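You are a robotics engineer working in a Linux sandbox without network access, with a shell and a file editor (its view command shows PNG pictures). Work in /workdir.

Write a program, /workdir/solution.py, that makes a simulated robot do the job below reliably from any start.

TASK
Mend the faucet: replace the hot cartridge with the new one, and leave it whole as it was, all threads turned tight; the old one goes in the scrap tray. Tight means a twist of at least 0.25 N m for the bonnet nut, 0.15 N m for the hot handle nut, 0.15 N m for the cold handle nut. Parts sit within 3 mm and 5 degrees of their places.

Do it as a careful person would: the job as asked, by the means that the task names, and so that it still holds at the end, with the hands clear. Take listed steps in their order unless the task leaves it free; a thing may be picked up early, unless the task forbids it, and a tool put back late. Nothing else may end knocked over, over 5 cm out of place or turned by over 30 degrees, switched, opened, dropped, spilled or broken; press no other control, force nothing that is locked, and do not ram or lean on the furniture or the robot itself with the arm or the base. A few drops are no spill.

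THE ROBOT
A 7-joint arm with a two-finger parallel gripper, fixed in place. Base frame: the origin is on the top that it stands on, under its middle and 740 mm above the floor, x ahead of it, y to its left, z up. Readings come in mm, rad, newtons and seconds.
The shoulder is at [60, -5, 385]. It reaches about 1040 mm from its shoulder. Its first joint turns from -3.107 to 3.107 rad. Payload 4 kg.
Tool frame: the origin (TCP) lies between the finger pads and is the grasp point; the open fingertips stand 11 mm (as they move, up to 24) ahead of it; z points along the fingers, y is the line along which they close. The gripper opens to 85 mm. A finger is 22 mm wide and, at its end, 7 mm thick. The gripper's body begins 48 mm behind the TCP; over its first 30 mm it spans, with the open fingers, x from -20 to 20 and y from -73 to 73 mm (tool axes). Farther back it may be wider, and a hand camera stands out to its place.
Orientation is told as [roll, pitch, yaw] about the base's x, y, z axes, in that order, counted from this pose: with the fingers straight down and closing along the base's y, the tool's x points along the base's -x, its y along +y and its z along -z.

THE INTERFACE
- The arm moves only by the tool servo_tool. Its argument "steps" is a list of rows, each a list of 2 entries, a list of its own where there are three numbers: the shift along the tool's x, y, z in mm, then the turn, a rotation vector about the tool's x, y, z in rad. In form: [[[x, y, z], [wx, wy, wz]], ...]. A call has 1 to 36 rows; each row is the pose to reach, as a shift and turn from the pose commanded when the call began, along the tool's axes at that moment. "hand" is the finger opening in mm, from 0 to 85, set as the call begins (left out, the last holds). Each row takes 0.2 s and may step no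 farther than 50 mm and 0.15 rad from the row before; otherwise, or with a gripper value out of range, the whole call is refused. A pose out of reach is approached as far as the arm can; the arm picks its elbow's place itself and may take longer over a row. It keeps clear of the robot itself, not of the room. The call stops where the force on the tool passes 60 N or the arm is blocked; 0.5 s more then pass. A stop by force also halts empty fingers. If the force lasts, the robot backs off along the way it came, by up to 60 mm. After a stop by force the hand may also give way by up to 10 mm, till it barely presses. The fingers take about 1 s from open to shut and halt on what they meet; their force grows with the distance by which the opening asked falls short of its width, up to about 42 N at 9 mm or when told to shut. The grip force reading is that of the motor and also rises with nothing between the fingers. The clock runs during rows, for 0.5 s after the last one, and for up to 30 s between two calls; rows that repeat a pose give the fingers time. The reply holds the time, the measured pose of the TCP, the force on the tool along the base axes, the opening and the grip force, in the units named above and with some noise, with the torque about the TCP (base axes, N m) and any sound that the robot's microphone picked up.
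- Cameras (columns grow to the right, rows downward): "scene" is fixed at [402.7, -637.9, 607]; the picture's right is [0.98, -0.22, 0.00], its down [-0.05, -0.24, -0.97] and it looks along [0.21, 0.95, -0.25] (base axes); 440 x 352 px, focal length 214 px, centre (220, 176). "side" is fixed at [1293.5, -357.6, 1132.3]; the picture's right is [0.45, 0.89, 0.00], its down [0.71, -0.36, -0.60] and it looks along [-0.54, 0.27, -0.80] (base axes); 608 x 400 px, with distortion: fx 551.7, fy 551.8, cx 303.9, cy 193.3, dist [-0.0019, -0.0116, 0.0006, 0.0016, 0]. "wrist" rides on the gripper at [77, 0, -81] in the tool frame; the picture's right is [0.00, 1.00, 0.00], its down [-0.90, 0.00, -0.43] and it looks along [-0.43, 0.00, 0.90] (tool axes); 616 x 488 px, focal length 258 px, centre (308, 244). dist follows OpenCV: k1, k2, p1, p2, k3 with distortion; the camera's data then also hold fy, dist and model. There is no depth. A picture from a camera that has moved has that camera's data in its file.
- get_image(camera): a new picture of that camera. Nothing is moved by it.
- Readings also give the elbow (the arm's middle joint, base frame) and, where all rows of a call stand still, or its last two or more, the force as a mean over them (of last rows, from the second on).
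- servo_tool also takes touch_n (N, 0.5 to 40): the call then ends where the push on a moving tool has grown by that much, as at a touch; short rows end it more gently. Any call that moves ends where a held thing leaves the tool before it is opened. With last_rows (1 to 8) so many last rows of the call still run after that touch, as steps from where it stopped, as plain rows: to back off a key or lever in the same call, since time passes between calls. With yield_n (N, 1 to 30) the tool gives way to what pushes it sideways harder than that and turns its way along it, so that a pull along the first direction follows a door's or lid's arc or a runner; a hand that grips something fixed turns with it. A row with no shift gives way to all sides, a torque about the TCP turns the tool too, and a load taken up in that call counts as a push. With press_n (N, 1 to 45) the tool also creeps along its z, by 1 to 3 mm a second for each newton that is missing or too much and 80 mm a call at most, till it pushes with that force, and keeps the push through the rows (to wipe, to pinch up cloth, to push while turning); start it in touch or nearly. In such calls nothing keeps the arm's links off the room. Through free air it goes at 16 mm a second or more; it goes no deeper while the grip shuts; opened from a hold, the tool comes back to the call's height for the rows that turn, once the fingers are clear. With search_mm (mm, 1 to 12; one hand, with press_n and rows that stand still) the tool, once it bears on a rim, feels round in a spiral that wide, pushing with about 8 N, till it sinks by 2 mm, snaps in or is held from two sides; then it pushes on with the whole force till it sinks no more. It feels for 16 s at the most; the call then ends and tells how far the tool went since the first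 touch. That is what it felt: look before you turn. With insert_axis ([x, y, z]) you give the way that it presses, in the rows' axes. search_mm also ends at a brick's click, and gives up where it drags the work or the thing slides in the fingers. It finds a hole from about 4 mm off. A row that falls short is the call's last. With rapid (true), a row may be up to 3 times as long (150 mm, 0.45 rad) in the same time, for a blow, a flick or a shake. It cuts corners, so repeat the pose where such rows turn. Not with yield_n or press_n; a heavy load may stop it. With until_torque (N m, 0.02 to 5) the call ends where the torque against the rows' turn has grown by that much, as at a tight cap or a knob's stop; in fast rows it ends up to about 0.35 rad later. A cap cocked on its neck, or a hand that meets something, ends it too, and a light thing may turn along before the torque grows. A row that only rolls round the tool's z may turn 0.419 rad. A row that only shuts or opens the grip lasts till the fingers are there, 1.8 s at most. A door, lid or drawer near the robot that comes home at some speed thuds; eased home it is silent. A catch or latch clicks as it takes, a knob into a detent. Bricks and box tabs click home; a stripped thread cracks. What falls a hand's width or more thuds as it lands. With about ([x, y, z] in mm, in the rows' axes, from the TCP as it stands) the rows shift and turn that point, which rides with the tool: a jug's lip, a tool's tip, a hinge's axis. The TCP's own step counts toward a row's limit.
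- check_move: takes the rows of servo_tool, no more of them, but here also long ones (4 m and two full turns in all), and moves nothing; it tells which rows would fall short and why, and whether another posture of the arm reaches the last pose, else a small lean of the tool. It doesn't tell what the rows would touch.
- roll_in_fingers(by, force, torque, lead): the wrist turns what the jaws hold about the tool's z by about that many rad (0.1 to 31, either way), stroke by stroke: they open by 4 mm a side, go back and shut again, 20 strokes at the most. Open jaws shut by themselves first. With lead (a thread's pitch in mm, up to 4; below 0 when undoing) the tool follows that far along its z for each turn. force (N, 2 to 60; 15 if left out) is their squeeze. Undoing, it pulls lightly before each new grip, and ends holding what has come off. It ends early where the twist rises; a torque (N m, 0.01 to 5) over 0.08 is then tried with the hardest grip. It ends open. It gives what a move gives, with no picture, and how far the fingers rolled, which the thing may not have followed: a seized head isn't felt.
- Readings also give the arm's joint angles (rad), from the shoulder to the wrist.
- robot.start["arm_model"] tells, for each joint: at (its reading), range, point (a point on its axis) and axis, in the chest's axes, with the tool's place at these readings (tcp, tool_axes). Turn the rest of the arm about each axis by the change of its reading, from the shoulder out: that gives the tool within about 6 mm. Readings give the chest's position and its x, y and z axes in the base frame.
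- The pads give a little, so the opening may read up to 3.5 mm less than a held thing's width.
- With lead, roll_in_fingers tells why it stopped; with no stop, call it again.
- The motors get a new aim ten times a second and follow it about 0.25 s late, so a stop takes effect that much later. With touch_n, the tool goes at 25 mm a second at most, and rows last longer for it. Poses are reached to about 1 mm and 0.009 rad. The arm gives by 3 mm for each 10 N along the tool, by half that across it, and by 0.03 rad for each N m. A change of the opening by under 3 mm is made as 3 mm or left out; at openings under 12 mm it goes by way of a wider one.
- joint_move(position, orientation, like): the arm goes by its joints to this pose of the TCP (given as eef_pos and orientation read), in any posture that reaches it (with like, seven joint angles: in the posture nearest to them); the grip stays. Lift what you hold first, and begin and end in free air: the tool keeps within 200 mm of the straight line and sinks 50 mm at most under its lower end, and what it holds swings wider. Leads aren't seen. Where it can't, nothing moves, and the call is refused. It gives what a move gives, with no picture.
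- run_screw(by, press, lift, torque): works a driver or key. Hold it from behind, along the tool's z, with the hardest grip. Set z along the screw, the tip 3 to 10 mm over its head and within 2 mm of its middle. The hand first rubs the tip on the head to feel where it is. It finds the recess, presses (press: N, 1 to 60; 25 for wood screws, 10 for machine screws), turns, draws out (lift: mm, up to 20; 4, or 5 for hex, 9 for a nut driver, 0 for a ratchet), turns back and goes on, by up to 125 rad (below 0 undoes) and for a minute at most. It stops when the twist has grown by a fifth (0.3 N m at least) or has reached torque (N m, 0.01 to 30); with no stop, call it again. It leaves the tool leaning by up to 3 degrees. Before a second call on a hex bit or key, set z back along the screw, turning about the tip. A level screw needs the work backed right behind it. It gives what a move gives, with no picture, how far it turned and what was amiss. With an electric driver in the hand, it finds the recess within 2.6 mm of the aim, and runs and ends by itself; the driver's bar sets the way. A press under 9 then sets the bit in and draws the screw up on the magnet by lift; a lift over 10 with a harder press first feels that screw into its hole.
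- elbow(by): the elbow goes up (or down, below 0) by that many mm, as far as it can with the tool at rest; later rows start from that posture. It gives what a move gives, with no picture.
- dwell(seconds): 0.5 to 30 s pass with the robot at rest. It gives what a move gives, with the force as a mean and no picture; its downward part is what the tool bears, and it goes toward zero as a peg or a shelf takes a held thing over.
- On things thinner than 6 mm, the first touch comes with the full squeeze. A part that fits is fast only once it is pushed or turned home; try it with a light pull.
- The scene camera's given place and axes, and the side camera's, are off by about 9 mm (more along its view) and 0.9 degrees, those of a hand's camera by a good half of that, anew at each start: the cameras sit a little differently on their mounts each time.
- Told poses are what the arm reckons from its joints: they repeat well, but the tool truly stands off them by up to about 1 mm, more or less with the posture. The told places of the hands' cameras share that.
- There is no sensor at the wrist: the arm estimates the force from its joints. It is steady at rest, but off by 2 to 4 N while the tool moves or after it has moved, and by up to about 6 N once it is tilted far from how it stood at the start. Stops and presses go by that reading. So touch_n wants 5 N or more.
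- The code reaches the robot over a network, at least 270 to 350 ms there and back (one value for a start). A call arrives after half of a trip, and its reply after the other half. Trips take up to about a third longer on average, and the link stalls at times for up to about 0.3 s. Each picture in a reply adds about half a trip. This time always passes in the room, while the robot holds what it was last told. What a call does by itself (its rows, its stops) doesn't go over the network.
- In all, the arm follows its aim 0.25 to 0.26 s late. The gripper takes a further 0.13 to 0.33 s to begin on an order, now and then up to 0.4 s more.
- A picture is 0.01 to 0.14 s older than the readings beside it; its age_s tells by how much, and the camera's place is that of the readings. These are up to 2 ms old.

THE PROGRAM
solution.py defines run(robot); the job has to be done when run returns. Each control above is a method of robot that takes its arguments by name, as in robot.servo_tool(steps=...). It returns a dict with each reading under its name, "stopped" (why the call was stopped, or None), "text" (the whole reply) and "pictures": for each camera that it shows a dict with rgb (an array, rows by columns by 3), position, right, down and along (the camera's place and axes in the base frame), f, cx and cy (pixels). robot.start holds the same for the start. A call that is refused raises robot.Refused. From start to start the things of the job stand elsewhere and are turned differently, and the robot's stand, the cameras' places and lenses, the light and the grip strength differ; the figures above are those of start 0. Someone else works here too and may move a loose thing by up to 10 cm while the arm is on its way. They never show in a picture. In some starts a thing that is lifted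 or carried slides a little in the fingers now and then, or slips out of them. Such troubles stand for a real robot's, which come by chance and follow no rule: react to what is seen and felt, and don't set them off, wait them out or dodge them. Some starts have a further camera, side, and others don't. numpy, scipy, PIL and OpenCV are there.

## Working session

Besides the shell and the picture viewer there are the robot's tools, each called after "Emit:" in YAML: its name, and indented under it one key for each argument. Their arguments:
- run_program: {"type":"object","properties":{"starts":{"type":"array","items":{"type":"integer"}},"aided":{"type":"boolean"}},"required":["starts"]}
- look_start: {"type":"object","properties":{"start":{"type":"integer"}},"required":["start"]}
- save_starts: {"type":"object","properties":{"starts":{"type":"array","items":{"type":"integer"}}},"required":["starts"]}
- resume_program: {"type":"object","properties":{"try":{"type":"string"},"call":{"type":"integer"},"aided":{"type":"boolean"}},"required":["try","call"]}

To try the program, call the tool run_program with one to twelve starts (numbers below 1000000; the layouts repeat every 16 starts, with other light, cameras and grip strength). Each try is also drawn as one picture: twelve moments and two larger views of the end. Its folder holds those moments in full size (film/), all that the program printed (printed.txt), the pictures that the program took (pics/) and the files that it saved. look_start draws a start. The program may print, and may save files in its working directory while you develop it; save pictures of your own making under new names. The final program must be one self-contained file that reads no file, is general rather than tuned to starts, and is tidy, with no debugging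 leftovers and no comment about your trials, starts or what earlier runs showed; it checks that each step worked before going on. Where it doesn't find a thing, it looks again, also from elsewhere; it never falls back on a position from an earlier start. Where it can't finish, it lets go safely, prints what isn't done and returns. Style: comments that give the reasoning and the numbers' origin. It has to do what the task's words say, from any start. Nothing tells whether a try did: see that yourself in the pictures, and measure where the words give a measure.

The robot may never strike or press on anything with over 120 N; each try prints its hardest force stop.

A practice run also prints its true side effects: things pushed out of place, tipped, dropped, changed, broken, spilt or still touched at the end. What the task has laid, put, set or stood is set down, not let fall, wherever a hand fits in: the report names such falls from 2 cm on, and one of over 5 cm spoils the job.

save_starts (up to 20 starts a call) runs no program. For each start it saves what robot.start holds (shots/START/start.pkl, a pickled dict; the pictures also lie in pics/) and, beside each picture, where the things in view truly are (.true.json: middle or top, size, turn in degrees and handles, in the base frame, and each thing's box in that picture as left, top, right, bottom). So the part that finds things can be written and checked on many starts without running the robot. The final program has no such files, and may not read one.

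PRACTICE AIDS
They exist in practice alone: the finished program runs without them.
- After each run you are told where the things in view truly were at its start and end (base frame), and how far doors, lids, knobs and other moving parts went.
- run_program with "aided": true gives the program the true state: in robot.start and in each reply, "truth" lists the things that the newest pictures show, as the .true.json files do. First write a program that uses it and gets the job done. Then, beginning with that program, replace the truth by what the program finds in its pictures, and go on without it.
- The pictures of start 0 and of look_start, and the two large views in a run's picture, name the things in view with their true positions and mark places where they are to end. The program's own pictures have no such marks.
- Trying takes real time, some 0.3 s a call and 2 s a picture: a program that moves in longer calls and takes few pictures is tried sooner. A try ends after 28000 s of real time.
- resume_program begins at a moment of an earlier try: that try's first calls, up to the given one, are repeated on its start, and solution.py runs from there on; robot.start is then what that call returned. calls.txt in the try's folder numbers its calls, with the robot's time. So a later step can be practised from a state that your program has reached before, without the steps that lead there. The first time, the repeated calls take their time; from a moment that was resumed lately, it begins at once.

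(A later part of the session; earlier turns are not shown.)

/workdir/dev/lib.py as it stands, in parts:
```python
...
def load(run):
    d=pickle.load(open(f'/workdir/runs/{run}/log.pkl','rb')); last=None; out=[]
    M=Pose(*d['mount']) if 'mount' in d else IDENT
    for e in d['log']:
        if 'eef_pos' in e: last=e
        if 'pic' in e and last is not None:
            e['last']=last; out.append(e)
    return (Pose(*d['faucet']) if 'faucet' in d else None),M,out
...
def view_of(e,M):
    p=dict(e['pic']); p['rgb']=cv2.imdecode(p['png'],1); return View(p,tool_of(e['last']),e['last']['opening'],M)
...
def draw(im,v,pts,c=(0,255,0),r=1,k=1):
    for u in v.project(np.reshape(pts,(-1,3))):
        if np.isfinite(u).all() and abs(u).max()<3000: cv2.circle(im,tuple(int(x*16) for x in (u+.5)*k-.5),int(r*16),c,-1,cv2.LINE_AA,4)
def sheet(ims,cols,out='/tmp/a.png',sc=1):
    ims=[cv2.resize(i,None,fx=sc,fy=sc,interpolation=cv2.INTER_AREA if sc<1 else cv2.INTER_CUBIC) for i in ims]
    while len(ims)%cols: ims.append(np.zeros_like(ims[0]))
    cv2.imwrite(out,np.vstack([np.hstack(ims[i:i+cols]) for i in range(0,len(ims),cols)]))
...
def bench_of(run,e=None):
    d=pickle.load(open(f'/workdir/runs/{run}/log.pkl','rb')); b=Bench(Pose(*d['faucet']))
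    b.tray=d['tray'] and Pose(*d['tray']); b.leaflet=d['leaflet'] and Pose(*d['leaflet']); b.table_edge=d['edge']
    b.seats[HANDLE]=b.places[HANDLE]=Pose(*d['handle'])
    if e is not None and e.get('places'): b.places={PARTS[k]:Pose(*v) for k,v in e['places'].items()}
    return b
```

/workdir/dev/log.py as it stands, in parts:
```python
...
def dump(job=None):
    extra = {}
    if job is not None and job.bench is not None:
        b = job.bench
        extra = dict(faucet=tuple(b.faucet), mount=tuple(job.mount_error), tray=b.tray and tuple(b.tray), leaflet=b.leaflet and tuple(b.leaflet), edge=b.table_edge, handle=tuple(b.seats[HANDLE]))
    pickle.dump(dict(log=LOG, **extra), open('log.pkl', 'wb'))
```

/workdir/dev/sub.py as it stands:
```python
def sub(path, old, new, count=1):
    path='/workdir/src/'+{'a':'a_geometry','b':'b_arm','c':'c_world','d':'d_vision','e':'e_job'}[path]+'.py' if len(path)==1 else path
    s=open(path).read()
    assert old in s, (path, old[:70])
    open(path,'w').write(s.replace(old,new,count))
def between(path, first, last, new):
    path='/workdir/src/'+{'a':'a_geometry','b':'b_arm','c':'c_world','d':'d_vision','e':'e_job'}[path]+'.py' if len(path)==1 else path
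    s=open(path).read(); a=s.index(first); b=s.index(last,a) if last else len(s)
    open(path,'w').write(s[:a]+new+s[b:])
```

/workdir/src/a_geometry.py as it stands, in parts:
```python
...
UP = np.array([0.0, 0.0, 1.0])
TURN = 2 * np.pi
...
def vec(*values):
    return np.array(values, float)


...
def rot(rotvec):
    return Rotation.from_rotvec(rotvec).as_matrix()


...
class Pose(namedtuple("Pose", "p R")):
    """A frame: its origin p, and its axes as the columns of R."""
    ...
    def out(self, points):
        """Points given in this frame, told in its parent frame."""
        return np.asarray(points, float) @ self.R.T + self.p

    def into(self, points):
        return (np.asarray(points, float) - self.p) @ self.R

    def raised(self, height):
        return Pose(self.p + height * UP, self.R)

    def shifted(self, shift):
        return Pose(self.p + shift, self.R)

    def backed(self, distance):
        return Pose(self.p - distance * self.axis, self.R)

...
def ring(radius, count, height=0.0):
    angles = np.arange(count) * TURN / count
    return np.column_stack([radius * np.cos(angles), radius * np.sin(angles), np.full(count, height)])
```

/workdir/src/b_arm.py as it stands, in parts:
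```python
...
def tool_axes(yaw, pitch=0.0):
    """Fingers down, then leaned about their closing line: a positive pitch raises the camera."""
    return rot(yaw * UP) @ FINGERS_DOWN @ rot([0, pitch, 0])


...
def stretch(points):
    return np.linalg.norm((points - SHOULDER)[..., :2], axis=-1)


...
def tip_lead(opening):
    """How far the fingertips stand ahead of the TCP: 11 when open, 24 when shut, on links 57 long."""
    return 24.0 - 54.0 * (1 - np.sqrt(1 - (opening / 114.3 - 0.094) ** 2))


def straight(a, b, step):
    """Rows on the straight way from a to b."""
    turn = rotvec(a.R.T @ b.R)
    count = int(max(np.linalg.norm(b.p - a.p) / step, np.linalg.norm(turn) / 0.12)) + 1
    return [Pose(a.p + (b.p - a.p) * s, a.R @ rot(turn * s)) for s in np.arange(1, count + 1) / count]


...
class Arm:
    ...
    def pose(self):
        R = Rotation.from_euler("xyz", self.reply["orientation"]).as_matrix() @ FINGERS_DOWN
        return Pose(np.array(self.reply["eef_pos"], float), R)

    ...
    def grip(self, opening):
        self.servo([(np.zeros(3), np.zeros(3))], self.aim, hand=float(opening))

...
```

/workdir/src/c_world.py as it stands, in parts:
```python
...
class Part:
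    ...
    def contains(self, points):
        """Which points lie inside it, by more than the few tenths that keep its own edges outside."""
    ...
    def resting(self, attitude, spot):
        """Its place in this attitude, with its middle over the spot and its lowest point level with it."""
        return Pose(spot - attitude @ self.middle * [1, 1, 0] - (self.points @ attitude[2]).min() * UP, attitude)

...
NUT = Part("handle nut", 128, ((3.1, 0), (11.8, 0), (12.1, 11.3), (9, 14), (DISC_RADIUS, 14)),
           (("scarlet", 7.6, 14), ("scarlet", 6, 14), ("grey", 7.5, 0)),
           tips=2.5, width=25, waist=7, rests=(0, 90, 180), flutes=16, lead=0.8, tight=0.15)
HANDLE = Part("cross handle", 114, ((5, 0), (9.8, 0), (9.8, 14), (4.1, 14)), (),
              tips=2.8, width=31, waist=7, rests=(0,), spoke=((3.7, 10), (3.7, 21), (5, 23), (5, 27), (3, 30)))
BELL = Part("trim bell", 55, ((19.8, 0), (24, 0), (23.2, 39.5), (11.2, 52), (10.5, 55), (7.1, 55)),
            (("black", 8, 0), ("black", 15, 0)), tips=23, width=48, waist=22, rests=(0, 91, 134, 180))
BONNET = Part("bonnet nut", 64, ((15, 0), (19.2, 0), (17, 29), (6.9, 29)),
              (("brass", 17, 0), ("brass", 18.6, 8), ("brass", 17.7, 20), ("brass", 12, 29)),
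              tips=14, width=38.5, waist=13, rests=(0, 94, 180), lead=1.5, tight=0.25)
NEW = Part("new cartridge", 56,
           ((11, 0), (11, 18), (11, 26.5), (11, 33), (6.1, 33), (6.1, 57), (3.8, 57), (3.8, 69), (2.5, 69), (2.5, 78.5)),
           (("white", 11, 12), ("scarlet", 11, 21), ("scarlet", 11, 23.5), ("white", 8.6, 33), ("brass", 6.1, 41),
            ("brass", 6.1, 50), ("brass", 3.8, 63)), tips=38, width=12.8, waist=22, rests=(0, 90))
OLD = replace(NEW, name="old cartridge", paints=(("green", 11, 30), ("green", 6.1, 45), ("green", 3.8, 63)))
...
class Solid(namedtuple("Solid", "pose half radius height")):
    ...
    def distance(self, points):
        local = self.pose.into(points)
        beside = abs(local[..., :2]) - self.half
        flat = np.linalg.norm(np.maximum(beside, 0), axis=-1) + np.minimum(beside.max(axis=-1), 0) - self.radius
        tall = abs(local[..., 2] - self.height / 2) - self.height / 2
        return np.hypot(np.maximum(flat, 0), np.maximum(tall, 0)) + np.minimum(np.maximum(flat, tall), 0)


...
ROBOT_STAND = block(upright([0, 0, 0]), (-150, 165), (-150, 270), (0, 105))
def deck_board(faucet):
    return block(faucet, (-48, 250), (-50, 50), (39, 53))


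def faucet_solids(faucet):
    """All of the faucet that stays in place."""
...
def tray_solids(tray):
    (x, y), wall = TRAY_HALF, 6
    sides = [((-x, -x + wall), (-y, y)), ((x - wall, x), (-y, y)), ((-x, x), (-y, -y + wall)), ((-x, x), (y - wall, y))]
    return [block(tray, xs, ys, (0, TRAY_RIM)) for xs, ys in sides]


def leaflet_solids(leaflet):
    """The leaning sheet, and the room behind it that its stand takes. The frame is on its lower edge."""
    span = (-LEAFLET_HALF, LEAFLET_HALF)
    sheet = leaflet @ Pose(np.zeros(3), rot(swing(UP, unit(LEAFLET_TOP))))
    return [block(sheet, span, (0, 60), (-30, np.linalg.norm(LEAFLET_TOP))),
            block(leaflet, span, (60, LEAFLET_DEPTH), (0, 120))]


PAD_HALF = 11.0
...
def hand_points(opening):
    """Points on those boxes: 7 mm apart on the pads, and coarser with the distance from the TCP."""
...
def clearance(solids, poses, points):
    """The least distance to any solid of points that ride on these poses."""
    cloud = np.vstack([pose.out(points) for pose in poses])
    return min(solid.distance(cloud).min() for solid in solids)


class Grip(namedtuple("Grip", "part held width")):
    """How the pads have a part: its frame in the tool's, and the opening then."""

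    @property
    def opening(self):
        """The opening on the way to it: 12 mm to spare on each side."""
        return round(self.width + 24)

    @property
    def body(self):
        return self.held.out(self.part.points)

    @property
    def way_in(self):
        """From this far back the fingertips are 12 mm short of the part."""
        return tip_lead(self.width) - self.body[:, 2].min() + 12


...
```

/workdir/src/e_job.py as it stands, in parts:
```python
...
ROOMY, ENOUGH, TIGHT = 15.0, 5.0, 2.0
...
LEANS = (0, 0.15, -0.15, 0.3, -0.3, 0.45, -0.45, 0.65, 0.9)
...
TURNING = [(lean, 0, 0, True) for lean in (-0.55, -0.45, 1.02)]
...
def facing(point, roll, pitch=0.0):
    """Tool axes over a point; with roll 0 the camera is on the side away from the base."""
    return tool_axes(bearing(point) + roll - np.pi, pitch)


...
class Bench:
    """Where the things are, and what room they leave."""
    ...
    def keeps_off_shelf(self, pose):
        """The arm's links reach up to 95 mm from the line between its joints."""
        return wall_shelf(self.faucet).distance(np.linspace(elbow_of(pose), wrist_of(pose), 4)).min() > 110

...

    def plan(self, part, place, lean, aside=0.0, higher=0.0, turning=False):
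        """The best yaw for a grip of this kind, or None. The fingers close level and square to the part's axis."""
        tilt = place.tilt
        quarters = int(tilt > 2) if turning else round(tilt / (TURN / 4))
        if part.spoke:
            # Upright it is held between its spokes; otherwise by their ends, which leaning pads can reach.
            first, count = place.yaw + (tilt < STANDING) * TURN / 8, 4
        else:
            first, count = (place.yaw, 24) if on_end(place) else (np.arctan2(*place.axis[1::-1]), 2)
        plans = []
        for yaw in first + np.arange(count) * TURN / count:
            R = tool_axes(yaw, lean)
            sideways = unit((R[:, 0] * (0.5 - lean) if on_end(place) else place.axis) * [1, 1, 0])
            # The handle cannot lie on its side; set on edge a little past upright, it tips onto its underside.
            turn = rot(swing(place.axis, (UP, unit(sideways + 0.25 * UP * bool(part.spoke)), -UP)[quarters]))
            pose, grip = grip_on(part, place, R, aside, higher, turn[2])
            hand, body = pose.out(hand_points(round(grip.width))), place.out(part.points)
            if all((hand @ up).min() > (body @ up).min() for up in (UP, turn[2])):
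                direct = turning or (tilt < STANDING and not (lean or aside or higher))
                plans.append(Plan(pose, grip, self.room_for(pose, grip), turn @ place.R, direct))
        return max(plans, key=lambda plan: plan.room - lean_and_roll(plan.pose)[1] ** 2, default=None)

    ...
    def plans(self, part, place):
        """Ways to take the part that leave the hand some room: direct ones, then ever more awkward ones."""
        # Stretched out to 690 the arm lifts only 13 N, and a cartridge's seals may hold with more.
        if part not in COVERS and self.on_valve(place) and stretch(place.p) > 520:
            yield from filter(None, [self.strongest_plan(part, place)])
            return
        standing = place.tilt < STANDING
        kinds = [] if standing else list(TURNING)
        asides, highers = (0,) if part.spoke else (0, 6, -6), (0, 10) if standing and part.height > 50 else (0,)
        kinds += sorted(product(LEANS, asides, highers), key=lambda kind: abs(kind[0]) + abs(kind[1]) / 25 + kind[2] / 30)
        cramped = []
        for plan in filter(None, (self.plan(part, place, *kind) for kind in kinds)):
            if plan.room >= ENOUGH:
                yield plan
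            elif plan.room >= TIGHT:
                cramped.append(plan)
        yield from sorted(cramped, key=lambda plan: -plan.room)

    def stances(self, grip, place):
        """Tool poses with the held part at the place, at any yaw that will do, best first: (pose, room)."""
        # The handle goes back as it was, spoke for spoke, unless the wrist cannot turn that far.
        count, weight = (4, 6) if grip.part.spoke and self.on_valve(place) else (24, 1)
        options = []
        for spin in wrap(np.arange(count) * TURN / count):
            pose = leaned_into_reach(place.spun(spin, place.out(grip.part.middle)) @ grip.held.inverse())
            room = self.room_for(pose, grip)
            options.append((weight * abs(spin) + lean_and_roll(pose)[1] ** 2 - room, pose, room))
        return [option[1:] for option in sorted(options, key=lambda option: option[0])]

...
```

Emit:
run_program:
  starts: [48,49,51,53,54,55,56,62,63]
  aided: true

```text
start 48: the program ran to its end; ended at 878 s after 356 calls; force stops 0; side effects: none; picture: runs/030_start48/film.png
truly, at the start (base frame, mm): new cartridge middle [747.0, 84.0, 40.0], turned 94.0 degrees; trim bell middle [449.0, 40.0, 83.0], turned 0.0 degrees; cross handle middle [449.0, 40.0, 121.0], turned 0.0 degrees; trim bell middle [651.0, 40.0, 83.0], turned 0.0 degrees; cross handle middle [651.0, 40.0, 121.0], turned 0.0 degrees; hot handle nut middle [449.0, 40.0, 135.0], turned 0.0 degrees; cold handle nut middle [651.0, 40.0, 135.0], turned 0.0 degrees; scrap tray inside top [894.0, 72.0, 4.0], turned 15.0 degrees
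truly, at the end (base frame, mm): new cartridge middle [449.0, 40.0, 95.0], turned 94.0 degrees; trim bell middle [449.0, 39.0, 83.0], turned -15.0 degrees; cross handle middle [449.0, 40.0, 121.0], turned 0.0 degrees; trim bell middle [651.0, 40.0, 83.0], turned 0.0 degrees; cross handle middle [651.0, 40.0, 121.0], turned 0.0 degrees; hot handle nut middle [449.0, 40.0, 135.0], turned -62.0 degrees; cold handle nut middle [651.0, 40.0, 135.0], turned -6.0 degrees; hot cartridge middle [880.0, 65.0, 44.0], turned 0.0 degrees; scrap tray inside top [894.0, 72.0, 4.0], turned 15.0 degrees; scrap tray middle [894.0, 72.0, 14.0], turned 15.0 degrees
The faucet is mended.
calls 356 cpu 41

start 49: the program ran to its end; ended at 853 s after 412 calls; force stops 0; side effects: none; picture: runs/030_start49/film.png
truly, at the start (base frame, mm): new cartridge middle [786.0, -204.0, 40.0], turned -87.0 degrees; trim bell middle [449.0, -110.0, 83.0], turned 0.0 degrees; cross handle middle [449.0, -110.0, 121.0], turned 0.0 degrees; trim bell middle [651.0, -110.0, 83.0], turned 0.0 degrees; cross handle middle [651.0, -110.0, 121.0], turned 0.0 degrees; hot handle nut middle [449.0, -110.0, 135.0], turned 0.0 degrees; cold handle nut middle [651.0, -110.0, 135.0], turned 0.0 degrees; scrap tray inside top [828.0, 33.0, 4.0], turned 7.0 degrees
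truly, at the end (base frame, mm): new cartridge middle [450.0, -110.0, 96.0], turned -91.0 degrees; trim bell middle [459.0, 104.0, 24.0], turned -70.0 degrees; cross handle middle [349.0, -8.0, 7.0], turned 29.0 degrees; trim bell middle [651.0, -110.0, 83.0], turned 0.0 degrees; cross handle middle [651.0, -110.0, 121.0], turned 0.0 degrees; bonnet nut middle [449.0, -110.0, 79.0], turned -7.0 degrees; hot handle nut middle [398.0, 7.0, 7.0], turned 89.0 degrees; cold handle nut middle [651.0, -110.0, 135.0], turned 0.0 degrees; hot cartridge middle [792.0, 31.0, 44.0], turned 0.0 degrees; scrap tray inside top [828.0, 33.0, 4.0], turned 7.0 degrees; leaflet middle [468.0, 242.0, 133.0], turned 18.0 degrees
handle nut: it slipped out of the fingers
  109 examine handle nut off [0.0, 1.0, 0.0] t 0 vs 0 0.47 337
trim bell: it slipped out of the fingers
  181 examine trim bell off [0.0, -0.0, 0.0] t 90 vs 91 0.53 377
  303 examine new cartridge off [1.0, 1.0, 1.0] t 0 vs 0 0.56 404
  410 examine trim bell off [1.0, -0.0, 0.0] t 90 vs 91 0.54 390
Stopped: the hand cannot get at the trim bell. Not done: fitting the trim bell, fitting the cross handle, fitting the handle nut, checking the cold handle nut.
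calls 412 cpu 51

start 51: the program ran to its end; ended at 1003 s after 407 calls; force stops 0; side effects: none; picture: runs/030_start51/film.png
truly, at the start (base frame, mm): new cartridge middle [710.0, -22.0, 40.0], turned 145.0 degrees; trim bell middle [399.0, 40.0, 83.0], turned 0.0 degrees; cross handle middle [399.0, 40.0, 121.0], turned 0.0 degrees; trim bell middle [601.0, 40.0, 83.0], turned 0.0 degrees; cross handle middle [601.0, 40.0, 121.0], turned 0.0 degrees; hot handle nut middle [399.0, 40.0, 135.0], turned 0.0 degrees; cold handle nut middle [601.0, 40.0, 135.0], turned 0.0 degrees; scrap tray inside top [814.0, 170.0, 4.0], turned 2.0 degrees
truly, at the end (base frame, mm): new cartridge middle [399.0, 40.0, 95.0], turned 145.0 degrees; trim bell middle [398.0, 40.0, 83.0], turned 16.0 degrees; cross handle middle [399.0, 40.0, 121.0], turned -2.0 degrees; trim bell middle [601.0, 40.0, 83.0], turned 0.0 degrees; cross handle middle [601.0, 40.0, 121.0], turned 0.0 degrees; hot handle nut middle [399.0, 40.0, 135.0], turned -65.0 degrees; cold handle nut middle [601.0, 40.0, 135.0], turned -5.0 degrees; hot cartridge middle [777.0, 147.0, 44.0], turned 2.0 degrees; scrap tray inside top [814.0, 170.0, 4.0], turned 2.0 degrees; scrap tray middle [814.0, 170.0, 14.0], turned 2.0 degrees
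trim bell: it slipped out of the fingers
  285 examine trim bell off [-0.0, -0.0, 0.0] t 90 vs 91 0.53 382
  291 examine trim bell off [-0.0, -0.0, 0.0] t 90 vs 91 0.53 376
  298 park trim bell 91 -> 0
  310 examine trim bell off [-0.0, 0.0, 0.0] t 0 vs 0 0.63 630
The faucet is mended.
calls 407 cpu 60

start 53: the program ran to its end; ended at 947 s after 389 calls; force stops 0; side effects: none; picture: runs/030_start53/film.png
truly, at the start (base frame, mm): new cartridge middle [803.0, -104.0, 40.0], turned -135.0 degrees; trim bell middle [349.0, -10.0, 83.0], turned 0.0 degrees; cross handle middle [349.0, -10.0, 121.0], turned 0.0 degrees; trim bell middle [551.0, -10.0, 83.0], turned 0.0 degrees; cross handle middle [551.0, -10.0, 121.0], turned 0.0 degrees; hot handle nut middle [349.0, -10.0, 135.0], turned 0.0 degrees; cold handle nut middle [551.0, -10.0, 135.0], turned 0.0 degrees; scrap tray inside top [723.0, 80.0, 4.0], turned -10.0 degrees; scrap tray middle [723.0, 80.0, 14.0], turned -10.0 degrees
truly, at the end (base frame, mm): new cartridge middle [349.0, -10.0, 95.0], turned -136.0 degrees; trim bell middle [349.0, -10.0, 83.0], turned 0.0 degrees; cross handle middle [350.0, -10.0, 121.0], turned 2.0 degrees; trim bell middle [551.0, -10.0, 83.0], turned 0.0 degrees; cross handle middle [551.0, -10.0, 121.0], turned 0.0 degrees; hot handle nut middle [349.0, -10.0, 135.0], turned -41.0 degrees; cold handle nut middle [551.0, -10.0, 135.0], turned -5.0 degrees; hot cartridge middle [725.0, 80.0, 44.0], turned -7.0 degrees; scrap tray inside top [723.0, 80.0, 4.0], turned -10.0 degrees; scrap tray middle [723.0, 80.0, 14.0], turned -10.0 degrees
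  205 examine new cartridge off [-0.0, 1.0, 1.0] t 0 vs 0 0.53 353
The faucet is mended.
calls 389 cpu 47

start 54: the program ran to its end; ended at 896 s after 371 calls; force stops 0; side effects: none; picture: runs/030_start54/film.png
truly, at the start (base frame, mm): new cartridge middle [507.0, 126.0, 40.0], turned 33.0 degrees; trim bell middle [349.0, 40.0, 83.0], turned 0.0 degrees; cross handle middle [349.0, 40.0, 121.0], turned 0.0 degrees; trim bell middle [551.0, 40.0, 83.0], turned 0.0 degrees; cross handle middle [551.0, 40.0, 121.0], turned 0.0 degrees; hot handle nut middle [349.0, 40.0, 135.0], turned 0.0 degrees; cold handle nut middle [551.0, 40.0, 135.0], turned 0.0 degrees; scrap tray inside top [713.0, 147.0, 4.0], turned 179.0 degrees
truly, at the end (base frame, mm): new cartridge middle [350.0, 40.0, 95.0], turned -27.0 degrees; trim bell middle [349.0, 40.0, 83.0], turned 4.0 degrees; cross handle middle [349.0, 40.0, 121.0], turned 0.0 degrees; trim bell middle [551.0, 40.0, 83.0], turned 0.0 degrees; cross handle middle [551.0, 40.0, 121.0], turned 0.0 degrees; hot handle nut middle [349.0, 40.0, 135.0], turned -46.0 degrees; cold handle nut middle [551.0, 40.0, 135.0], turned -11.0 degrees; hot cartridge middle [714.0, 149.0, 44.0], turned 1.0 degrees; scrap tray inside top [713.0, 147.0, 4.0], turned 179.0 degrees; scrap tray middle [713.0, 147.0, 14.0], turned 179.0 degrees; leaflet middle [428.0, 390.0, 133.0], turned 20.0 degrees
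cross handle: it slipped out of the fingers
  105 examine cross handle off [0.0, -1.0, 0.0] t 0 vs 0 0.51 308
  285 in hand trim bell off [-1.0, -1.0, -2.0] t 0 vs 0 moved 1.2 0.48
The faucet is mended.
calls 371 cpu 47

start 55: the program ran to its end; ended at 954 s after 452 calls; force stops 0; side effects: none; picture: runs/030_start55/film.png
truly, at the start (base frame, mm): new cartridge middle [675.0, -123.0, 40.0], turned -88.0 degrees; trim bell middle [349.0, -110.0, 83.0], turned 0.0 degrees; cross handle middle [349.0, -110.0, 121.0], turned 0.0 degrees; trim bell middle [551.0, -110.0, 83.0], turned 0.0 degrees; cross handle middle [551.0, -110.0, 121.0], turned 0.0 degrees; hot handle nut middle [349.0, -110.0, 135.0], turned 0.0 degrees; cold handle nut middle [551.0, -110.0, 135.0], turned 0.0 degrees; scrap tray inside top [716.0, 9.0, 4.0], turned 31.0 degrees; leaflet middle [360.0, 119.0, 133.0], turned 14.0 degrees; scrap tray middle [716.0, 9.0, 14.0], turned 31.0 degrees
truly, at the end (base frame, mm): new cartridge middle [349.0, -110.0, 95.0], turned -89.0 degrees; trim bell middle [349.0, -110.0, 83.0], turned 0.0 degrees; cross handle middle [349.0, -110.0, 121.0], turned 1.0 degrees; trim bell middle [551.0, -110.0, 83.0], turned 0.0 degrees; cross handle middle [551.0, -110.0, 121.0], turned 0.0 degrees; hot handle nut middle [349.0, -110.0, 135.0], turned -59.0 degrees; cold handle nut middle [551.0, -110.0, 135.0], turned -6.0 degrees; hot cartridge middle [719.0, 11.0, 44.0], turned -1.0 degrees; scrap tray inside top [716.0, 9.0, 4.0], turned 31.0 degrees; leaflet middle [360.0, 119.0, 133.0], turned 14.0 degrees; scrap tray middle [716.0, 9.0, 14.0], turned 31.0 degrees
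  41 examine new cartridge off [-1.0, -1.0, 1.0] t 0 vs 0 0.57 415
The faucet is mended.
calls 452 cpu 46

start 56: the program ran to its end; ended at 908 s after 376 calls; force stops 0; side effects: none; picture: runs/030_start56/film.png
truly, at the start (base frame, mm): new cartridge middle [761.0, 60.0, 40.0], turned 26.0 degrees; trim bell middle [399.0, -10.0, 83.0], turned 0.0 degrees; cross handle middle [399.0, -10.0, 121.0], turned 0.0 degrees; trim bell middle [601.0, -10.0, 83.0], turned 0.0 degrees; cross handle middle [601.0, -10.0, 121.0], turned 0.0 degrees; hot handle nut middle [399.0, -10.0, 135.0], turned 0.0 degrees; cold handle nut middle [601.0, -10.0, 135.0], turned 0.0 degrees; scrap tray inside top [755.0, 182.0, 4.0], turned 6.0 degrees
truly, at the end (base frame, mm): new cartridge middle [399.0, -10.0, 95.0], turned 26.0 degrees; trim bell middle [399.0, -11.0, 83.0], turned 15.0 degrees; cross handle middle [399.0, -11.0, 121.0], turned -1.0 degrees; trim bell middle [601.0, -10.0, 83.0], turned 0.0 degrees; cross handle middle [601.0, -10.0, 121.0], turned 0.0 degrees; hot handle nut middle [399.0, -10.0, 135.0], turned -31.0 degrees; cold handle nut middle [601.0, -10.0, 135.0], turned -5.0 degrees; hot cartridge middle [757.0, 184.0, 44.0], turned -1.0 degrees; scrap tray inside top [755.0, 182.0, 4.0], turned 6.0 degrees; scrap tray middle [755.0, 182.0, 14.0], turned 6.0 degrees
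  226 examine bonnet nut off [-0.0, 0.0, 0.0] t 0 vs 0 0.66 449
  214 TRACK LOST bonnet nut [-38.55, 0.07, 0.99]
The faucet is mended.
calls 376 cpu 48

start 62: the program ran to its end; ended at 915 s after 383 calls; force stops 0; side effects: none; picture: runs/030_start62/film.png
truly, at the start (base frame, mm): new cartridge middle [789.0, -155.0, 40.0], turned -132.0 degrees; trim bell middle [399.0, -60.0, 83.0], turned 0.0 degrees; cross handle middle [399.0, -60.0, 121.0], turned 0.0 degrees; trim bell middle [601.0, -60.0, 83.0], turned 0.0 degrees; cross handle middle [601.0, -60.0, 121.0], turned 0.0 degrees; hot handle nut middle [399.0, -60.0, 135.0], turned 0.0 degrees; cold handle nut middle [601.0, -60.0, 135.0], turned 0.0 degrees; scrap tray inside top [793.0, 104.0, 4.0], turned -22.0 degrees
truly, at the end (base frame, mm): new cartridge middle [399.0, -60.0, 95.0], turned -133.0 degrees; trim bell middle [399.0, -60.0, 83.0], turned 0.0 degrees; cross handle middle [399.0, -60.0, 121.0], turned -1.0 degrees; trim bell middle [601.0, -60.0, 83.0], turned 0.0 degrees; cross handle middle [601.0, -60.0, 121.0], turned 0.0 degrees; hot handle nut middle [399.0, -60.0, 135.0], turned -45.0 degrees; cold handle nut middle [601.0, -60.0, 135.0], turned -4.0 degrees; hot cartridge middle [777.0, 113.0, 44.0], turned -1.0 degrees; scrap tray inside top [793.0, 104.0, 4.0], turned -22.0 degrees; scrap tray middle [793.0, 104.0, 14.0], turned -22.0 degrees; leaflet middle [439.0, 260.0, 133.0], turned -19.0 degrees
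  202 examine new cartridge off [-1.0, -1.0, 1.0] t 0 vs 0 0.52 338
The faucet is mended.
calls 383 cpu 48

start 63: the program ran to its end; ended at 1446 s after 576 calls; force stops 0; side effects: none; picture: runs/030_start63/film.png
truly, at the start (base frame, mm): new cartridge middle [828.0, -96.0, 40.0], turned -131.0 degrees; trim bell middle [399.0, -10.0, 83.0], turned 0.0 degrees; cross handle middle [399.0, -10.0, 121.0], turned 0.0 degrees; trim bell middle [601.0, -10.0, 83.0], turned 0.0 degrees; cross handle middle [601.0, -10.0, 121.0], turned 0.0 degrees; hot handle nut middle [399.0, -10.0, 135.0], turned 0.0 degrees; cold handle nut middle [601.0, -10.0, 135.0], turned 0.0 degrees; scrap tray inside top [760.0, 91.0, 4.0], turned 172.0 degrees; leaflet middle [416.0, 238.0, 133.0], turned 8.0 degrees
truly, at the end (base frame, mm): new cartridge middle [399.0, -10.0, 95.0], turned -130.0 degrees; trim bell middle [399.0, -10.0, 83.0], turned -8.0 degrees; cross handle middle [399.0, -10.0, 121.0], turned 0.0 degrees; trim bell middle [601.0, -10.0, 83.0], turned 0.0 degrees; cross handle middle [601.0, -10.0, 121.0], turned 0.0 degrees; hot handle nut middle [399.0, -10.0, 135.0], turned 6.0 degrees; cold handle nut middle [601.0, -10.0, 135.0], turned -6.0 degrees; hot cartridge middle [763.0, 93.0, 44.0], turned 9.0 degrees; scrap tray inside top [760.0, 91.0, 4.0], turned 172.0 degrees; scrap tray middle [760.0, 91.0, 14.0], turned 172.0 degrees; leaflet middle [416.0, 238.0, 133.0], turned 8.0 degrees
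  204 examine new cartridge off [0.0, 1.0, 1.0] t 0 vs 0 0.55 401
bonnet nut: it slipped out of the fingers
  257 examine bonnet nut off [-0.0, 0.0, 1.0] t 90 vs 94 0.48 296
  263 examine bonnet nut off [-0.0, 1.0, 1.0] t 90 vs 94 0.49 297
  269 park bonnet nut 94 -> 90
  280 examine bonnet nut off [0.0, 0.0, 1.0] t 90 vs 88 0.50 308
  286 examine bonnet nut off [1.0, 0.0, 2.0] t 90 vs 94 0.52 331
  292 park bonnet nut 94 -> 0
  304 examine bonnet nut off [-0.0, 1.0, 0.0] t 180 vs 180 0.60 435
  310 examine bonnet nut off [-1.0, 1.0, 0.0] t 180 vs 180 0.62 442
  317 park bonnet nut 180 -> 90
  329 examine bonnet nut off [-0.0, 0.0, 1.0] t 90 vs 90 0.50 303
  335 examine bonnet nut off [0.0, 0.0, 1.0] t 90 vs 90 0.49 296
  341 park bonnet nut 90 -> 90
  352 examine bonnet nut off [0.0, 0.0, 1.0] t 90 vs 89 0.46 253
  358 examine bonnet nut off [1.0, 0.0, 1.0] t 90 vs 89 0.48 263
  364 park bonnet nut 89 -> 0
  375 examine bonnet nut off [1.0, 1.0, 0.0] t 0 vs 0 0.66 435
  401 on bonnet nut 4.0
  480 in hand handle nut off [0.0, 0.0, 4.0] t 0 vs 0 moved -3.4 0.41
handle nut: it has slid in the fingers
  498 in hand handle nut off [-1.0, -0.0, -6.0] t 1 vs 0 moved 3.4 0.34
handle nut: it has slid in the fingers
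The faucet is mended.
calls 576 cpu 134
```

```bash
cd /workdir && dev/py <<'E'
F,M,E=load('030_start49')
ims=[]
for w in [177,179,181,406,408,410]:
    e=min(E,key=lambda e:abs(e['n']-w)); v=view_of(e,M); im=bgr(v); cv2.putText(im,str(e['n']),(10,30),0,1,(0,0,255),2)
    b=bench_of('030_start49',e)
    draw(im,v,b.leaflet.out([[x,y*134/265,y] for x in np.arange(-210,211,10) for y in (0,50)]))
    ims.append(im)
sheet(ims,3,sc=0.9)
place=Pose(*e['fits'][-1][2]); b.places[BELL]=place
print(b.leaflet.into(place.out(BELL.middle)), b.leaflet.R.T@place.axis, F.into(place.out(BELL.middle)))
for kind in TURNING+[(l,0,0) for l in LEANS]:
    p=b.plan(BELL,place,*kind); print(kind,p and round(p.room,1))
E
```

```text
[-52.1366415  -32.86835587  23.51640351] [-0.99885291 -0.04459022 -0.01745241] [  9.84933897 214.39974848  23.51640351]
(-0.55, 0, 0, True) -inf
(-0.45, 0, 0, True) -inf
(1.02, 0, 0, True) -inf
(0, 0, 0) -2.9
(0.15, 0, 0) -2.7
(-0.15, 0, 0) -4.7
(0.3, 0, 0) -4.4
(-0.3, 0, 0) -6.9
(0.45, 0, 0) -6.5
(-0.45, 0, 0) -9.4
(0.65, 0, 0) -9.8
(0.9, 0, 0) -inf
```

View /tmp/a.png

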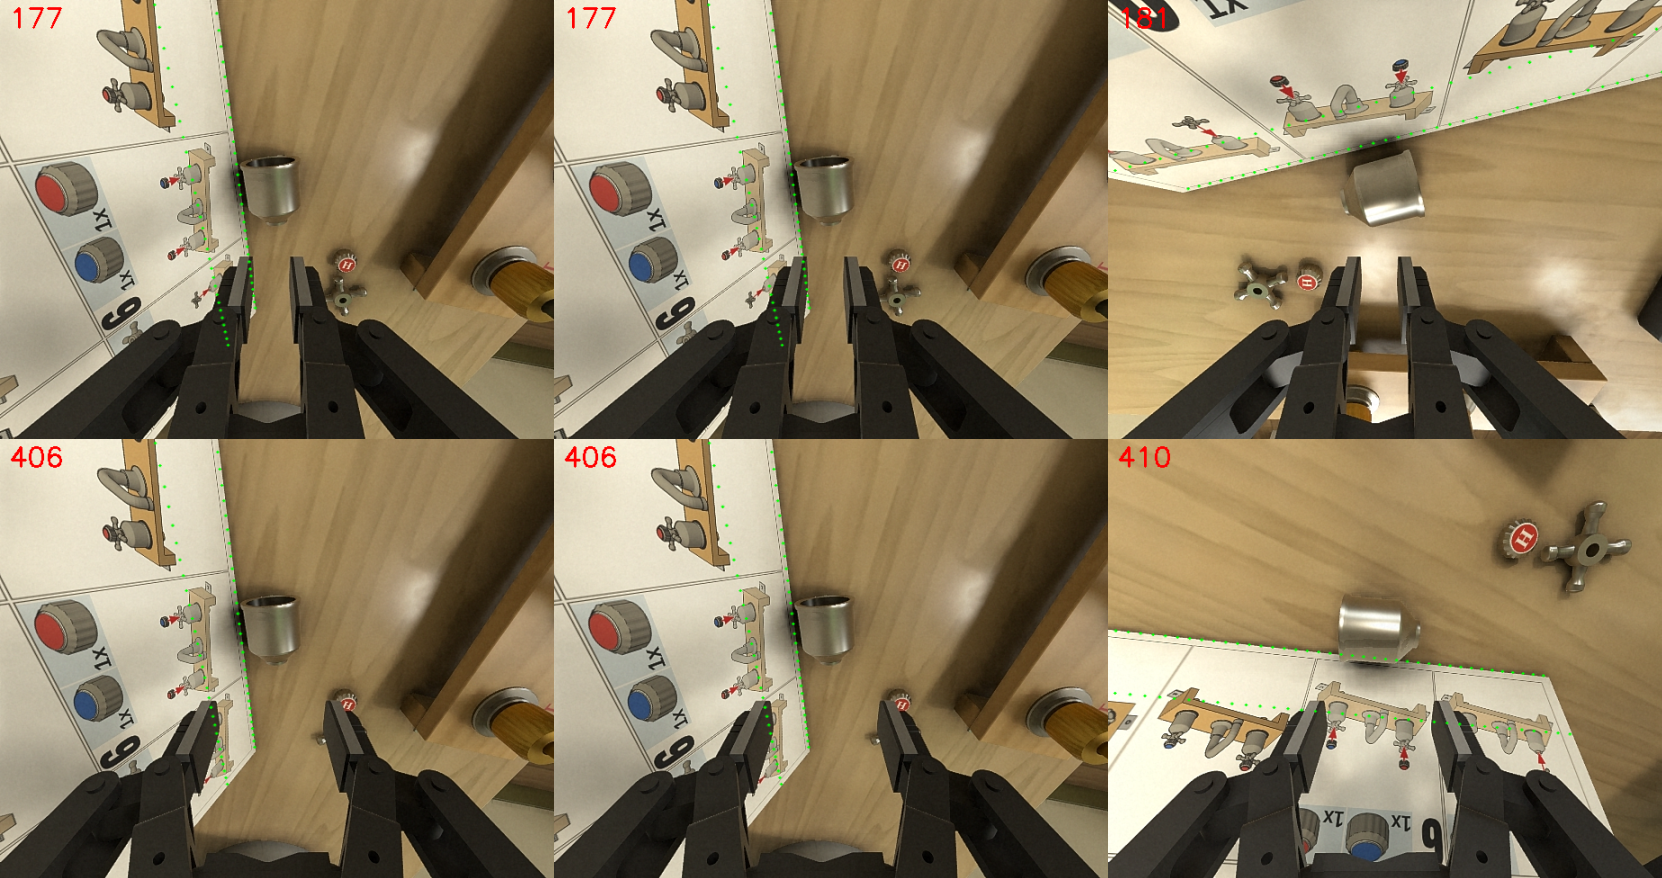

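```bash
cd /workdir && cat > dev/falls.py <<'E'
RUNS=['030_start48','030_start49','029_start2','030_start51','028_start4','030_start53','030_start54','030_start55','030_start56','022_start9','022_start10','025_start11','029_start12','028_start13','030_start62','030_start63']
def benches():
    if os.path.exists('/tmp/benches.pkl'): data=pickle.load(open('/tmp/benches.pkl','rb'))
    else:
        data=[]
        for r in RUNS:
            d=pickle.load(open(f'/workdir/runs/{r}/log.pkl','rb'))
            pl=next(e['places'] for e in d['log'] if e.get('places') and len(e['places'])==6 and e['places']['bonnet nut'][0][2]<30)
            d.pop('log'); d['places']=pl; data.append(d)
        pickle.dump(data,open('/tmp/benches.pkl','wb'))
    out=[]
    for d in data:
        b=Bench(Pose(*d['faucet'])); b.tray=Pose(*d['tray']); b.leaflet=d['leaflet'] and Pose(*d['leaflet']); b.table_edge=d['edge']
        b.places={PARTS[k]:Pose(*v) for k,v in d['places'].items()}; out.append(b)
    return out
def fall(b,part,rng):
    solids=b.solids(without=part)
    while True:
        goal=b.faucet.into(b.places[part].p); p=b.faucet.out(goal*rng.uniform(0.3,1)*[1,1,0]+[*rng.normal(0,25,2),0])
        tilt=rng.choice([0,90,90,180] if part in (NUT,BELL,BONNET) else [0] if part is HANDLE else [90])
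        a=rng.uniform(0,TURN); way=vec(np.cos(a),np.sin(a),0)
        R=rot((a+np.pi/2+rng.normal(0,0.5)+np.pi*rng.integers(2))*UP)@rot([0,np.radians(tilt),0])
        place=part.resting(R,p)
        if clearance(solids,[place],part.points)<1 or deck_board(b.faucet).distance(p+45*UP)<0: continue
        for _ in range(int(rng.exponential(120 if tilt==90 else 35)/2)):
            nxt=place.shifted(2*way)
            if clearance(solids,[nxt],part.points)<0.5:
                for _ in range(int(rng.exponential(4))):
                    place=place.shifted(-2*way)
                break
            place=nxt
        if b.faucet.into(place.out(part.middle))[1]<b.table_edge: return None
        return place
E
dev/py <<'E'
exec(open('/workdir/dev/falls.py').read())
import time,collections
B=benches(); rng=np.random.default_rng(1); cases=[]; t=time.time(); C=collections.Counter()
for k in range(400):
    b=B[k%16]; part=[NUT,HANDLE,BELL,BONNET,NEW][rng.integers(5)]
    place=fall(b,part,rng)
    if place is None: C[part.name,'off']+=1; continue
    plan=next(b.plans(part,place),None)
    under=deck_board(b.faucet).distance(place.out(part.middle)*[1,1,0]+45*UP)
    C[part.name,'ok' if plan else 'under' if under<0 else 'no']+=1
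    cases.append((k%16,part.name,tuple(place),bool(plan)))
print(sorted(C.items()),time.time()-t)
pickle.dump(cases,open('/tmp/cases.pkl','wb'))
E
```

```text
[(('bonnet nut', 'no'), 14), (('bonnet nut', 'off'), 4), (('bonnet nut', 'ok'), 50), (('bonnet nut', 'under'), 4), (('cross handle', 'no'), 11), (('cross handle', 'ok'), 70), (('handle nut', 'no'), 24), (('handle nut', 'ok'), 41), (('handle nut', 'under'), 7), (('new cartridge', 'no'), 39), (('new cartridge', 'off'), 12), (('new cartridge', 'ok'), 24), (('new cartridge', 'under'), 6), (('trim bell', 'no'), 23), (('trim bell', 'ok'), 71)] 361.5209879875183
```

```bash
cd /workdir && cat >> dev/falls.py <<'E'
def clearance(solids, poses, points):
    cloud = np.vstack([pose.out(points) for pose in poses])
    c=np.array([s.pose.out([0,0,s.height/2]) for s in solids]); r=np.array([np.hypot(np.hypot(*s.half)+s.radius,s.height/2) for s in solids])
    lb=np.sqrt(np.maximum(((cloud**2).sum(1)[:,None]-2*cloud@c.T).min(0)+(c**2).sum(1),0))-r
    best=np.inf
    for i in np.argsort(lb):
        if lb[i]>=min(best,40): return min(best,lb[i])
        best=min(best,solids[i].distance(cloud).min())
    return best
def nearest(b,part,place):
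    groups=dict(stand=[ROBOT_STAND],faucet=faucet_solids(b.faucet),tray=tray_solids(b.tray),parts=[s for p,x in b.places.items() if p is not part and p is not OLD for s in p.solids(x)])
    if b.leaflet: groups['leaflet']=leaflet_solids(b.leaflet)
    body=place.out(part.points)
    d={k:min(s.distance(np.vstack([body,body*[1,1,0]+42*UP])).min() for s in v) for k,v in groups.items()}
    return '+'.join(k for k in sorted(d,key=d.get) if d[k]<max(min(d.values())+0.1,15))
E
dev/py <<'E'
exec(open('/workdir/dev/falls.py').read())
import time,collections
B=benches(); cases=pickle.load(open('/tmp/cases.pkl','rb')); C=collections.Counter(); t=time.time()
Grip.opening=property(lambda s: round(s.width+8))
for k,name,pl,ok in cases:
    if ok: continue
    b=B[k]; part=PARTS[name]; place=Pose(*pl)
    plan=next(b.plans(part,place),None)
    under=deck_board(b.faucet).distance(place.out(part.middle)*[1,1,0]+45*UP)
    C['ok' if plan else 'under' if under<0 else 'no']+=1
    if not plan: print(k,name,round(np.degrees(place.tilt)),np.round(b.faucet.into(place.out(part.middle))[:2]),nearest(b,part,place),round(under),round(stretch(place.p)))
print(C,time.time()-t)
E
```

```text
1 new cartridge 90 [143. -50.] faucet 0 582
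2 new cartridge 90 [184. -55.] faucet 5 486
4 handle nut 90 [-69.  54.] faucet 21 752
6 new cartridge 90 [ 94. 139.] parts 89 385
7 handle nut 90 [-73. -77.] parts 37 285
13 cross handle 0 [ 5. 50.] faucet 0 445
1 trim bell 90 [14. 98.] parts 48 375
2 bonnet nut 90 [ 47. 231.] leaflet 181 479
3 handle nut 90 [ 8. 57.] faucet 7 354
4 new cartridge 90 [220. -63.] faucet 13 538
7 trim bell 90 [64. 71.] faucet 21 328
8 handle nut 90 [164. 259.] leaflet 209 558
9 handle nut 90 [-13. -85.] faucet 35 403
12 new cartridge 90 [287. -31.] faucet 37 673
15 new cartridge 90 [114. -48.] faucet -2 433
1 trim bell 90 [ 43. 234.] leaflet 184 422
10 handle nut 90 [-58. 143.] parts 94 229
11 trim bell 90 [33. 79.] faucet 29 427
2 trim bell 90 [86. 83.] faucet 33 417
4 new cartridge 90 [ 147. -103.] faucet 53 637
5 new cartridge 90 [955. -62.] tray 705 1235
13 cross handle 0 [21. 66.] faucet 16 461
14 trim bell 90 [112.  83.] faucet 33 479
0 new cartridge 90 [350.  35.] tray 100 734
11 handle nut 90 [-150.   54.] stand 102 264
2 trim bell 180 [ 8. 60.] faucet 10 361
4 new cartridge 90 [ 86. -51.] faucet 1 592
7 trim bell 180 [105.  52.] faucet 2 398
10 bonnet nut 90 [  2. -50.] faucet 0 263
0 handle nut 90 [-79.  70.] parts 36 326
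8 trim bell 90 [-33.  77.] parts+faucet 27 287
10 new cartridge 90 [106. -88.] faucet 38 395
11 new cartridge 90 [ 17. -66.] faucet 16 464
15 handle nut 90 [62. 57.] faucet 7 407
0 handle nut 180 [27. 42.] faucet -6 424
13 trim bell 90 [-78. -28.] faucet 30 353
3 bonnet nut 90 [11. 65.] faucet 15 358
10 trim bell 90 [-74. 157.] stand 111 232
15 new cartridge 90 [ 403. -108.] tray 163 760
4 handle nut 90 [-13.  78.] faucet 28 692
5 new cartridge 90 [428.   3.] tray 178 752
6 new cartridge 90 [112. 145.] parts 95 407
12 cross handle 0 [11. 54.] faucet 4 412
0 bonnet nut 90 [-84. -27.] faucet 36 298
4 trim bell 90 [-18. 312.] leaflet 262 656
11 new cartridge 90 [ 84. -92.] faucet 42 502
3 handle nut 90 [68. 39.] faucet -6 419
4 bonnet nut 90 [188.  60.] faucet 10 509
5 handle nut 90 [18. 65.] faucet 15 307
9 new cartridge 90 [ 2. 59.] faucet 9 340
10 new cartridge 90 [230. -66.] faucet 16 446
14 trim bell 90 [129.  88.] faucet 38 450
1 cross handle 0 [65. 65.] faucet+parts 15 456
2 trim bell 90 [ 75. 221.] leaflet 171 516
3 trim bell 180 [91. 51.] faucet 1 440
5 handle nut 0 [58. 48.] faucet -2 349
6 handle nut 180 [26. 34.] faucet -6 324
11 bonnet nut 0 [45. 65.] faucet+parts 15 462
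12 new cartridge 90 [407. -28.] tray 157 792
14 handle nut 90 [48. 94.] parts 44 390
15 new cartridge 90 [396.   1.] tray 146 703
2 new cartridge 90 [182. -44.] faucet -6 492
5 bonnet nut 180 [13. 50.] faucet 0 305
7 new cartridge 90 [341.  23.] tray 91 674
12 new cartridge 90 [352.  18.] tray 102 747
5 cross handle 0 [60. 67.] faucet 17 354
7 handle nut 0 [-16. -57.] faucet+parts 7 320
10 cross handle 0 [187.  79.] faucet 29 431
1 handle nut 90 [59. 16.] faucet -6 459
4 handle nut 180 [14. 41.] faucet -6 667
11 new cartridge 90 [ 63. -45.] faucet -5 508
14 bonnet nut 90 [-51. -65.] faucet 16 327
0 new cartridge 90 [189.  72.] faucet 22 620
1 new cartridge 90 [376. -45.] tray 126 788
9 cross handle 0 [20. 65.] faucet+parts 15 380
10 cross handle 0 [40. 60.] faucet 10 283
1 handle nut 90 [-49.  62.] faucet 12 342
11 new cartridge 90 [  85. -108.] faucet 58 504
0 new cartridge 90 [283.  24.] faucet 33 663
5 trim bell 90 [-40.  79.] faucet 29 233
10 new cartridge 90 [249. -41.] faucet -1 529
11 new cartridge 90 [112. -74.] faucet 24 490
15 bonnet nut 0 [ 38. -45.] faucet -5 381
4 new cartridge 90 [116. -46.] faucet -4 642
2 new cartridge 90 [253. -66.] faucet 17 616
8 new cartridge 90 [308. 104.] tray 79 618
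11 bonnet nut 90 [100.  59.] faucet 9 526
12 trim bell 180 [136.  55.] faucet 5 534
13 bonnet nut 90 [105.  69.] faucet 19 559
15 handle nut 90 [-44.  62.] faucet 12 302
1 new cartridge 90 [420. -84.] faucet 174 813
4 new cartridge 90 [144. -82.] faucet 32 628
7 trim bell 180 [81. 52.] faucet 2 375
10 trim bell 90 [32. 72.] faucet 22 305
11 trim bell 90 [ 91. 107.] parts 57 525
1 new cartridge 90 [256. -54.] faucet 7 696
7 cross handle 0 [-10. -72.] faucet 22 333
10 cross handle 0 [20. 57.] faucet 7 264
11 new cartridge 90 [ 74. -31.] faucet -6 450
15 handle nut 90 [-71.  40.] faucet 23 275
4 cross handle 0 [-7. 65.] faucet+parts 15 683
6 bonnet nut 90 [ -7. -62.] faucet 12 289
7 new cartridge 90 [334.  32.] tray+faucet 84 589
12 new cartridge 90 [343.  40.] tray 93 699
13 bonnet nut 90 [64. 25.] faucet -6 515
14 trim bell 90 [23. 71.] faucet 21 389
1 bonnet nut 90 [26. 49.] faucet -1 409
4 new cartridge 90 [ -54. -126.] faucet 76 779
6 handle nut 90 [76. 32.] faucet -6 370
12 bonnet nut 90 [-3. 66.] faucet+parts 16 387
15 new cartridge 90 [263. -71.] faucet 24 604
Counter({'no': 94, 'under': 17, 'ok': 17}) 51.310563802719116
```

```bash
cd /workdir && python3 - <<'E'
exec(open('dev/sub.py').read())
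sub('c','''class Grip(namedtuple("Grip", "part held width")):
    """How the pads have a part: its frame in the tool's, and the opening then."""

    @property
    def opening(self):
        """The opening on the way to it: 12 mm to spare on each side."""
        return round(self.width + 24)
''','''class Grip(namedtuple("Grip", "part held width spare", defaults=[12])):
    """How the pads have a part: its frame in the tool's, the opening then, and each finger's play on the way."""

    @property
    def opening(self):
        return round(self.width + 2 * self.spare)
''')
sub('c','rests=(0, 94, 180)','rests=(0, 90, 180)')
sub('e','''    def plan(self, part, place, lean, aside=0.0, higher=0.0, turning=False):''','''    def plan(self, part, place, lean, aside=0.0, higher=0.0, turning=False, spare=12):''')
sub('e','''            hand, body = pose.out(hand_points(round(grip.width))), place.out(part.points)
''','''            grip = grip._replace(spare=spare)
            hand, body = pose.out(hand_points(round(grip.width))), place.out(part.points)
''')
between('e','        cramped = []','    def stances(','''        for spare, least in ((12, ENOUGH), (5, TIGHT)):
            plans = (self.plan(part, place, *kind, spare=spare) for kind in kinds)
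            yield from (plan for plan in plans if plan and plan.room >= least)

    def openness(self, part, points):
        """How far these points are from other things, from the table's edge and from the limits of easy reach."""
        level, solids = points * [1, 1, 0], self.solids(without=part)
        return np.min([solid.distance(level + height * UP) for solid in solids for height in (5, 45)]
                      + [self.faucet.into(level)[:, 1] - self.table_edge, stretch(level) - 240, 730 - stretch(level)], axis=0)

    def way_to_rake(self, part, place):
        """For a part that cannot be gripped: a pose of the shut fingers behind it or on it, and their stroke.

        A part that rolls under the fingertips goes half as far as they do, and must stay under them.
        """
        solids, waist = self.solids(without=part), place.out(part.waist * UP)
        floor = place.out(part.points)[:, 2].min()
        options = list(product(ring(1, 12), part.radius * vec(1.4, 0.8, 0.4, 0) + [8, 4, 2, 0]))
        gains = self.openness(part, np.array([waist + (behind + 8) * way for way, behind in options]))
        here = min(clearance(solids, [place], part.points), 0)
        for index in np.argsort(-gains)[:np.sum(gains > self.openness(part, waist[None]) + 3)]:
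            way, behind = options[index]
            if clearance(solids, straight(place, place.shifted((behind + 8) * way), 5), part.points) < here - 1:
                continue
            column = (waist - behind * way) * [1, 1, 0] + np.arange(floor + 4, floor + 80)[:, None] * UP
            met = part.contains(place.into(column[:, None] + ring(7, 6))).any(axis=1)
            tips, stroke = column[met][-1] if met.any() else column[0], (2 * behind + 14) * way
            for lean, roll in product((0, 0.35, 0.7, 1.0), (0, 1, -1, 2, -2, 3, -3, 4, -4)):
                R = facing(tips, roll * TURN / 12, lean)
                pose = Pose(tips + R @ [PAD_HALF * bool(lean), 0, -tip_lead(0)], R)
                rows = [pose.backed(30).raised(60), pose.backed(30), pose.raised(8), pose, pose.shifted(stroke),
                        pose.shifted(stroke).backed(30)]
                if all(map(in_reach, rows[1:])) and self.keeps_off_shelf(rows[0]) and clearance(solids, rows, hand_points(0)) > TIGHT:
                    return pose, stroke
        return None

''')
E
grep -n "def tool_axes" -A4 src/b_arm.py; dev/py <<'E'
R=tool_axes(0,0.5); print(np.round(R,2))
E
```

```text
18:def tool_axes(yaw, pitch=0.0):
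19-    """Fingers down, then leaned about their closing line: a positive pitch raises the camera."""
20-    return rot(yaw * UP) @ FINGERS_DOWN @ rot([0, pitch, 0])
21-
22-
[[-0.88  0.   -0.48]
 [ 0.    1.    0.  ]
 [ 0.48  0.   -0.88]]
```

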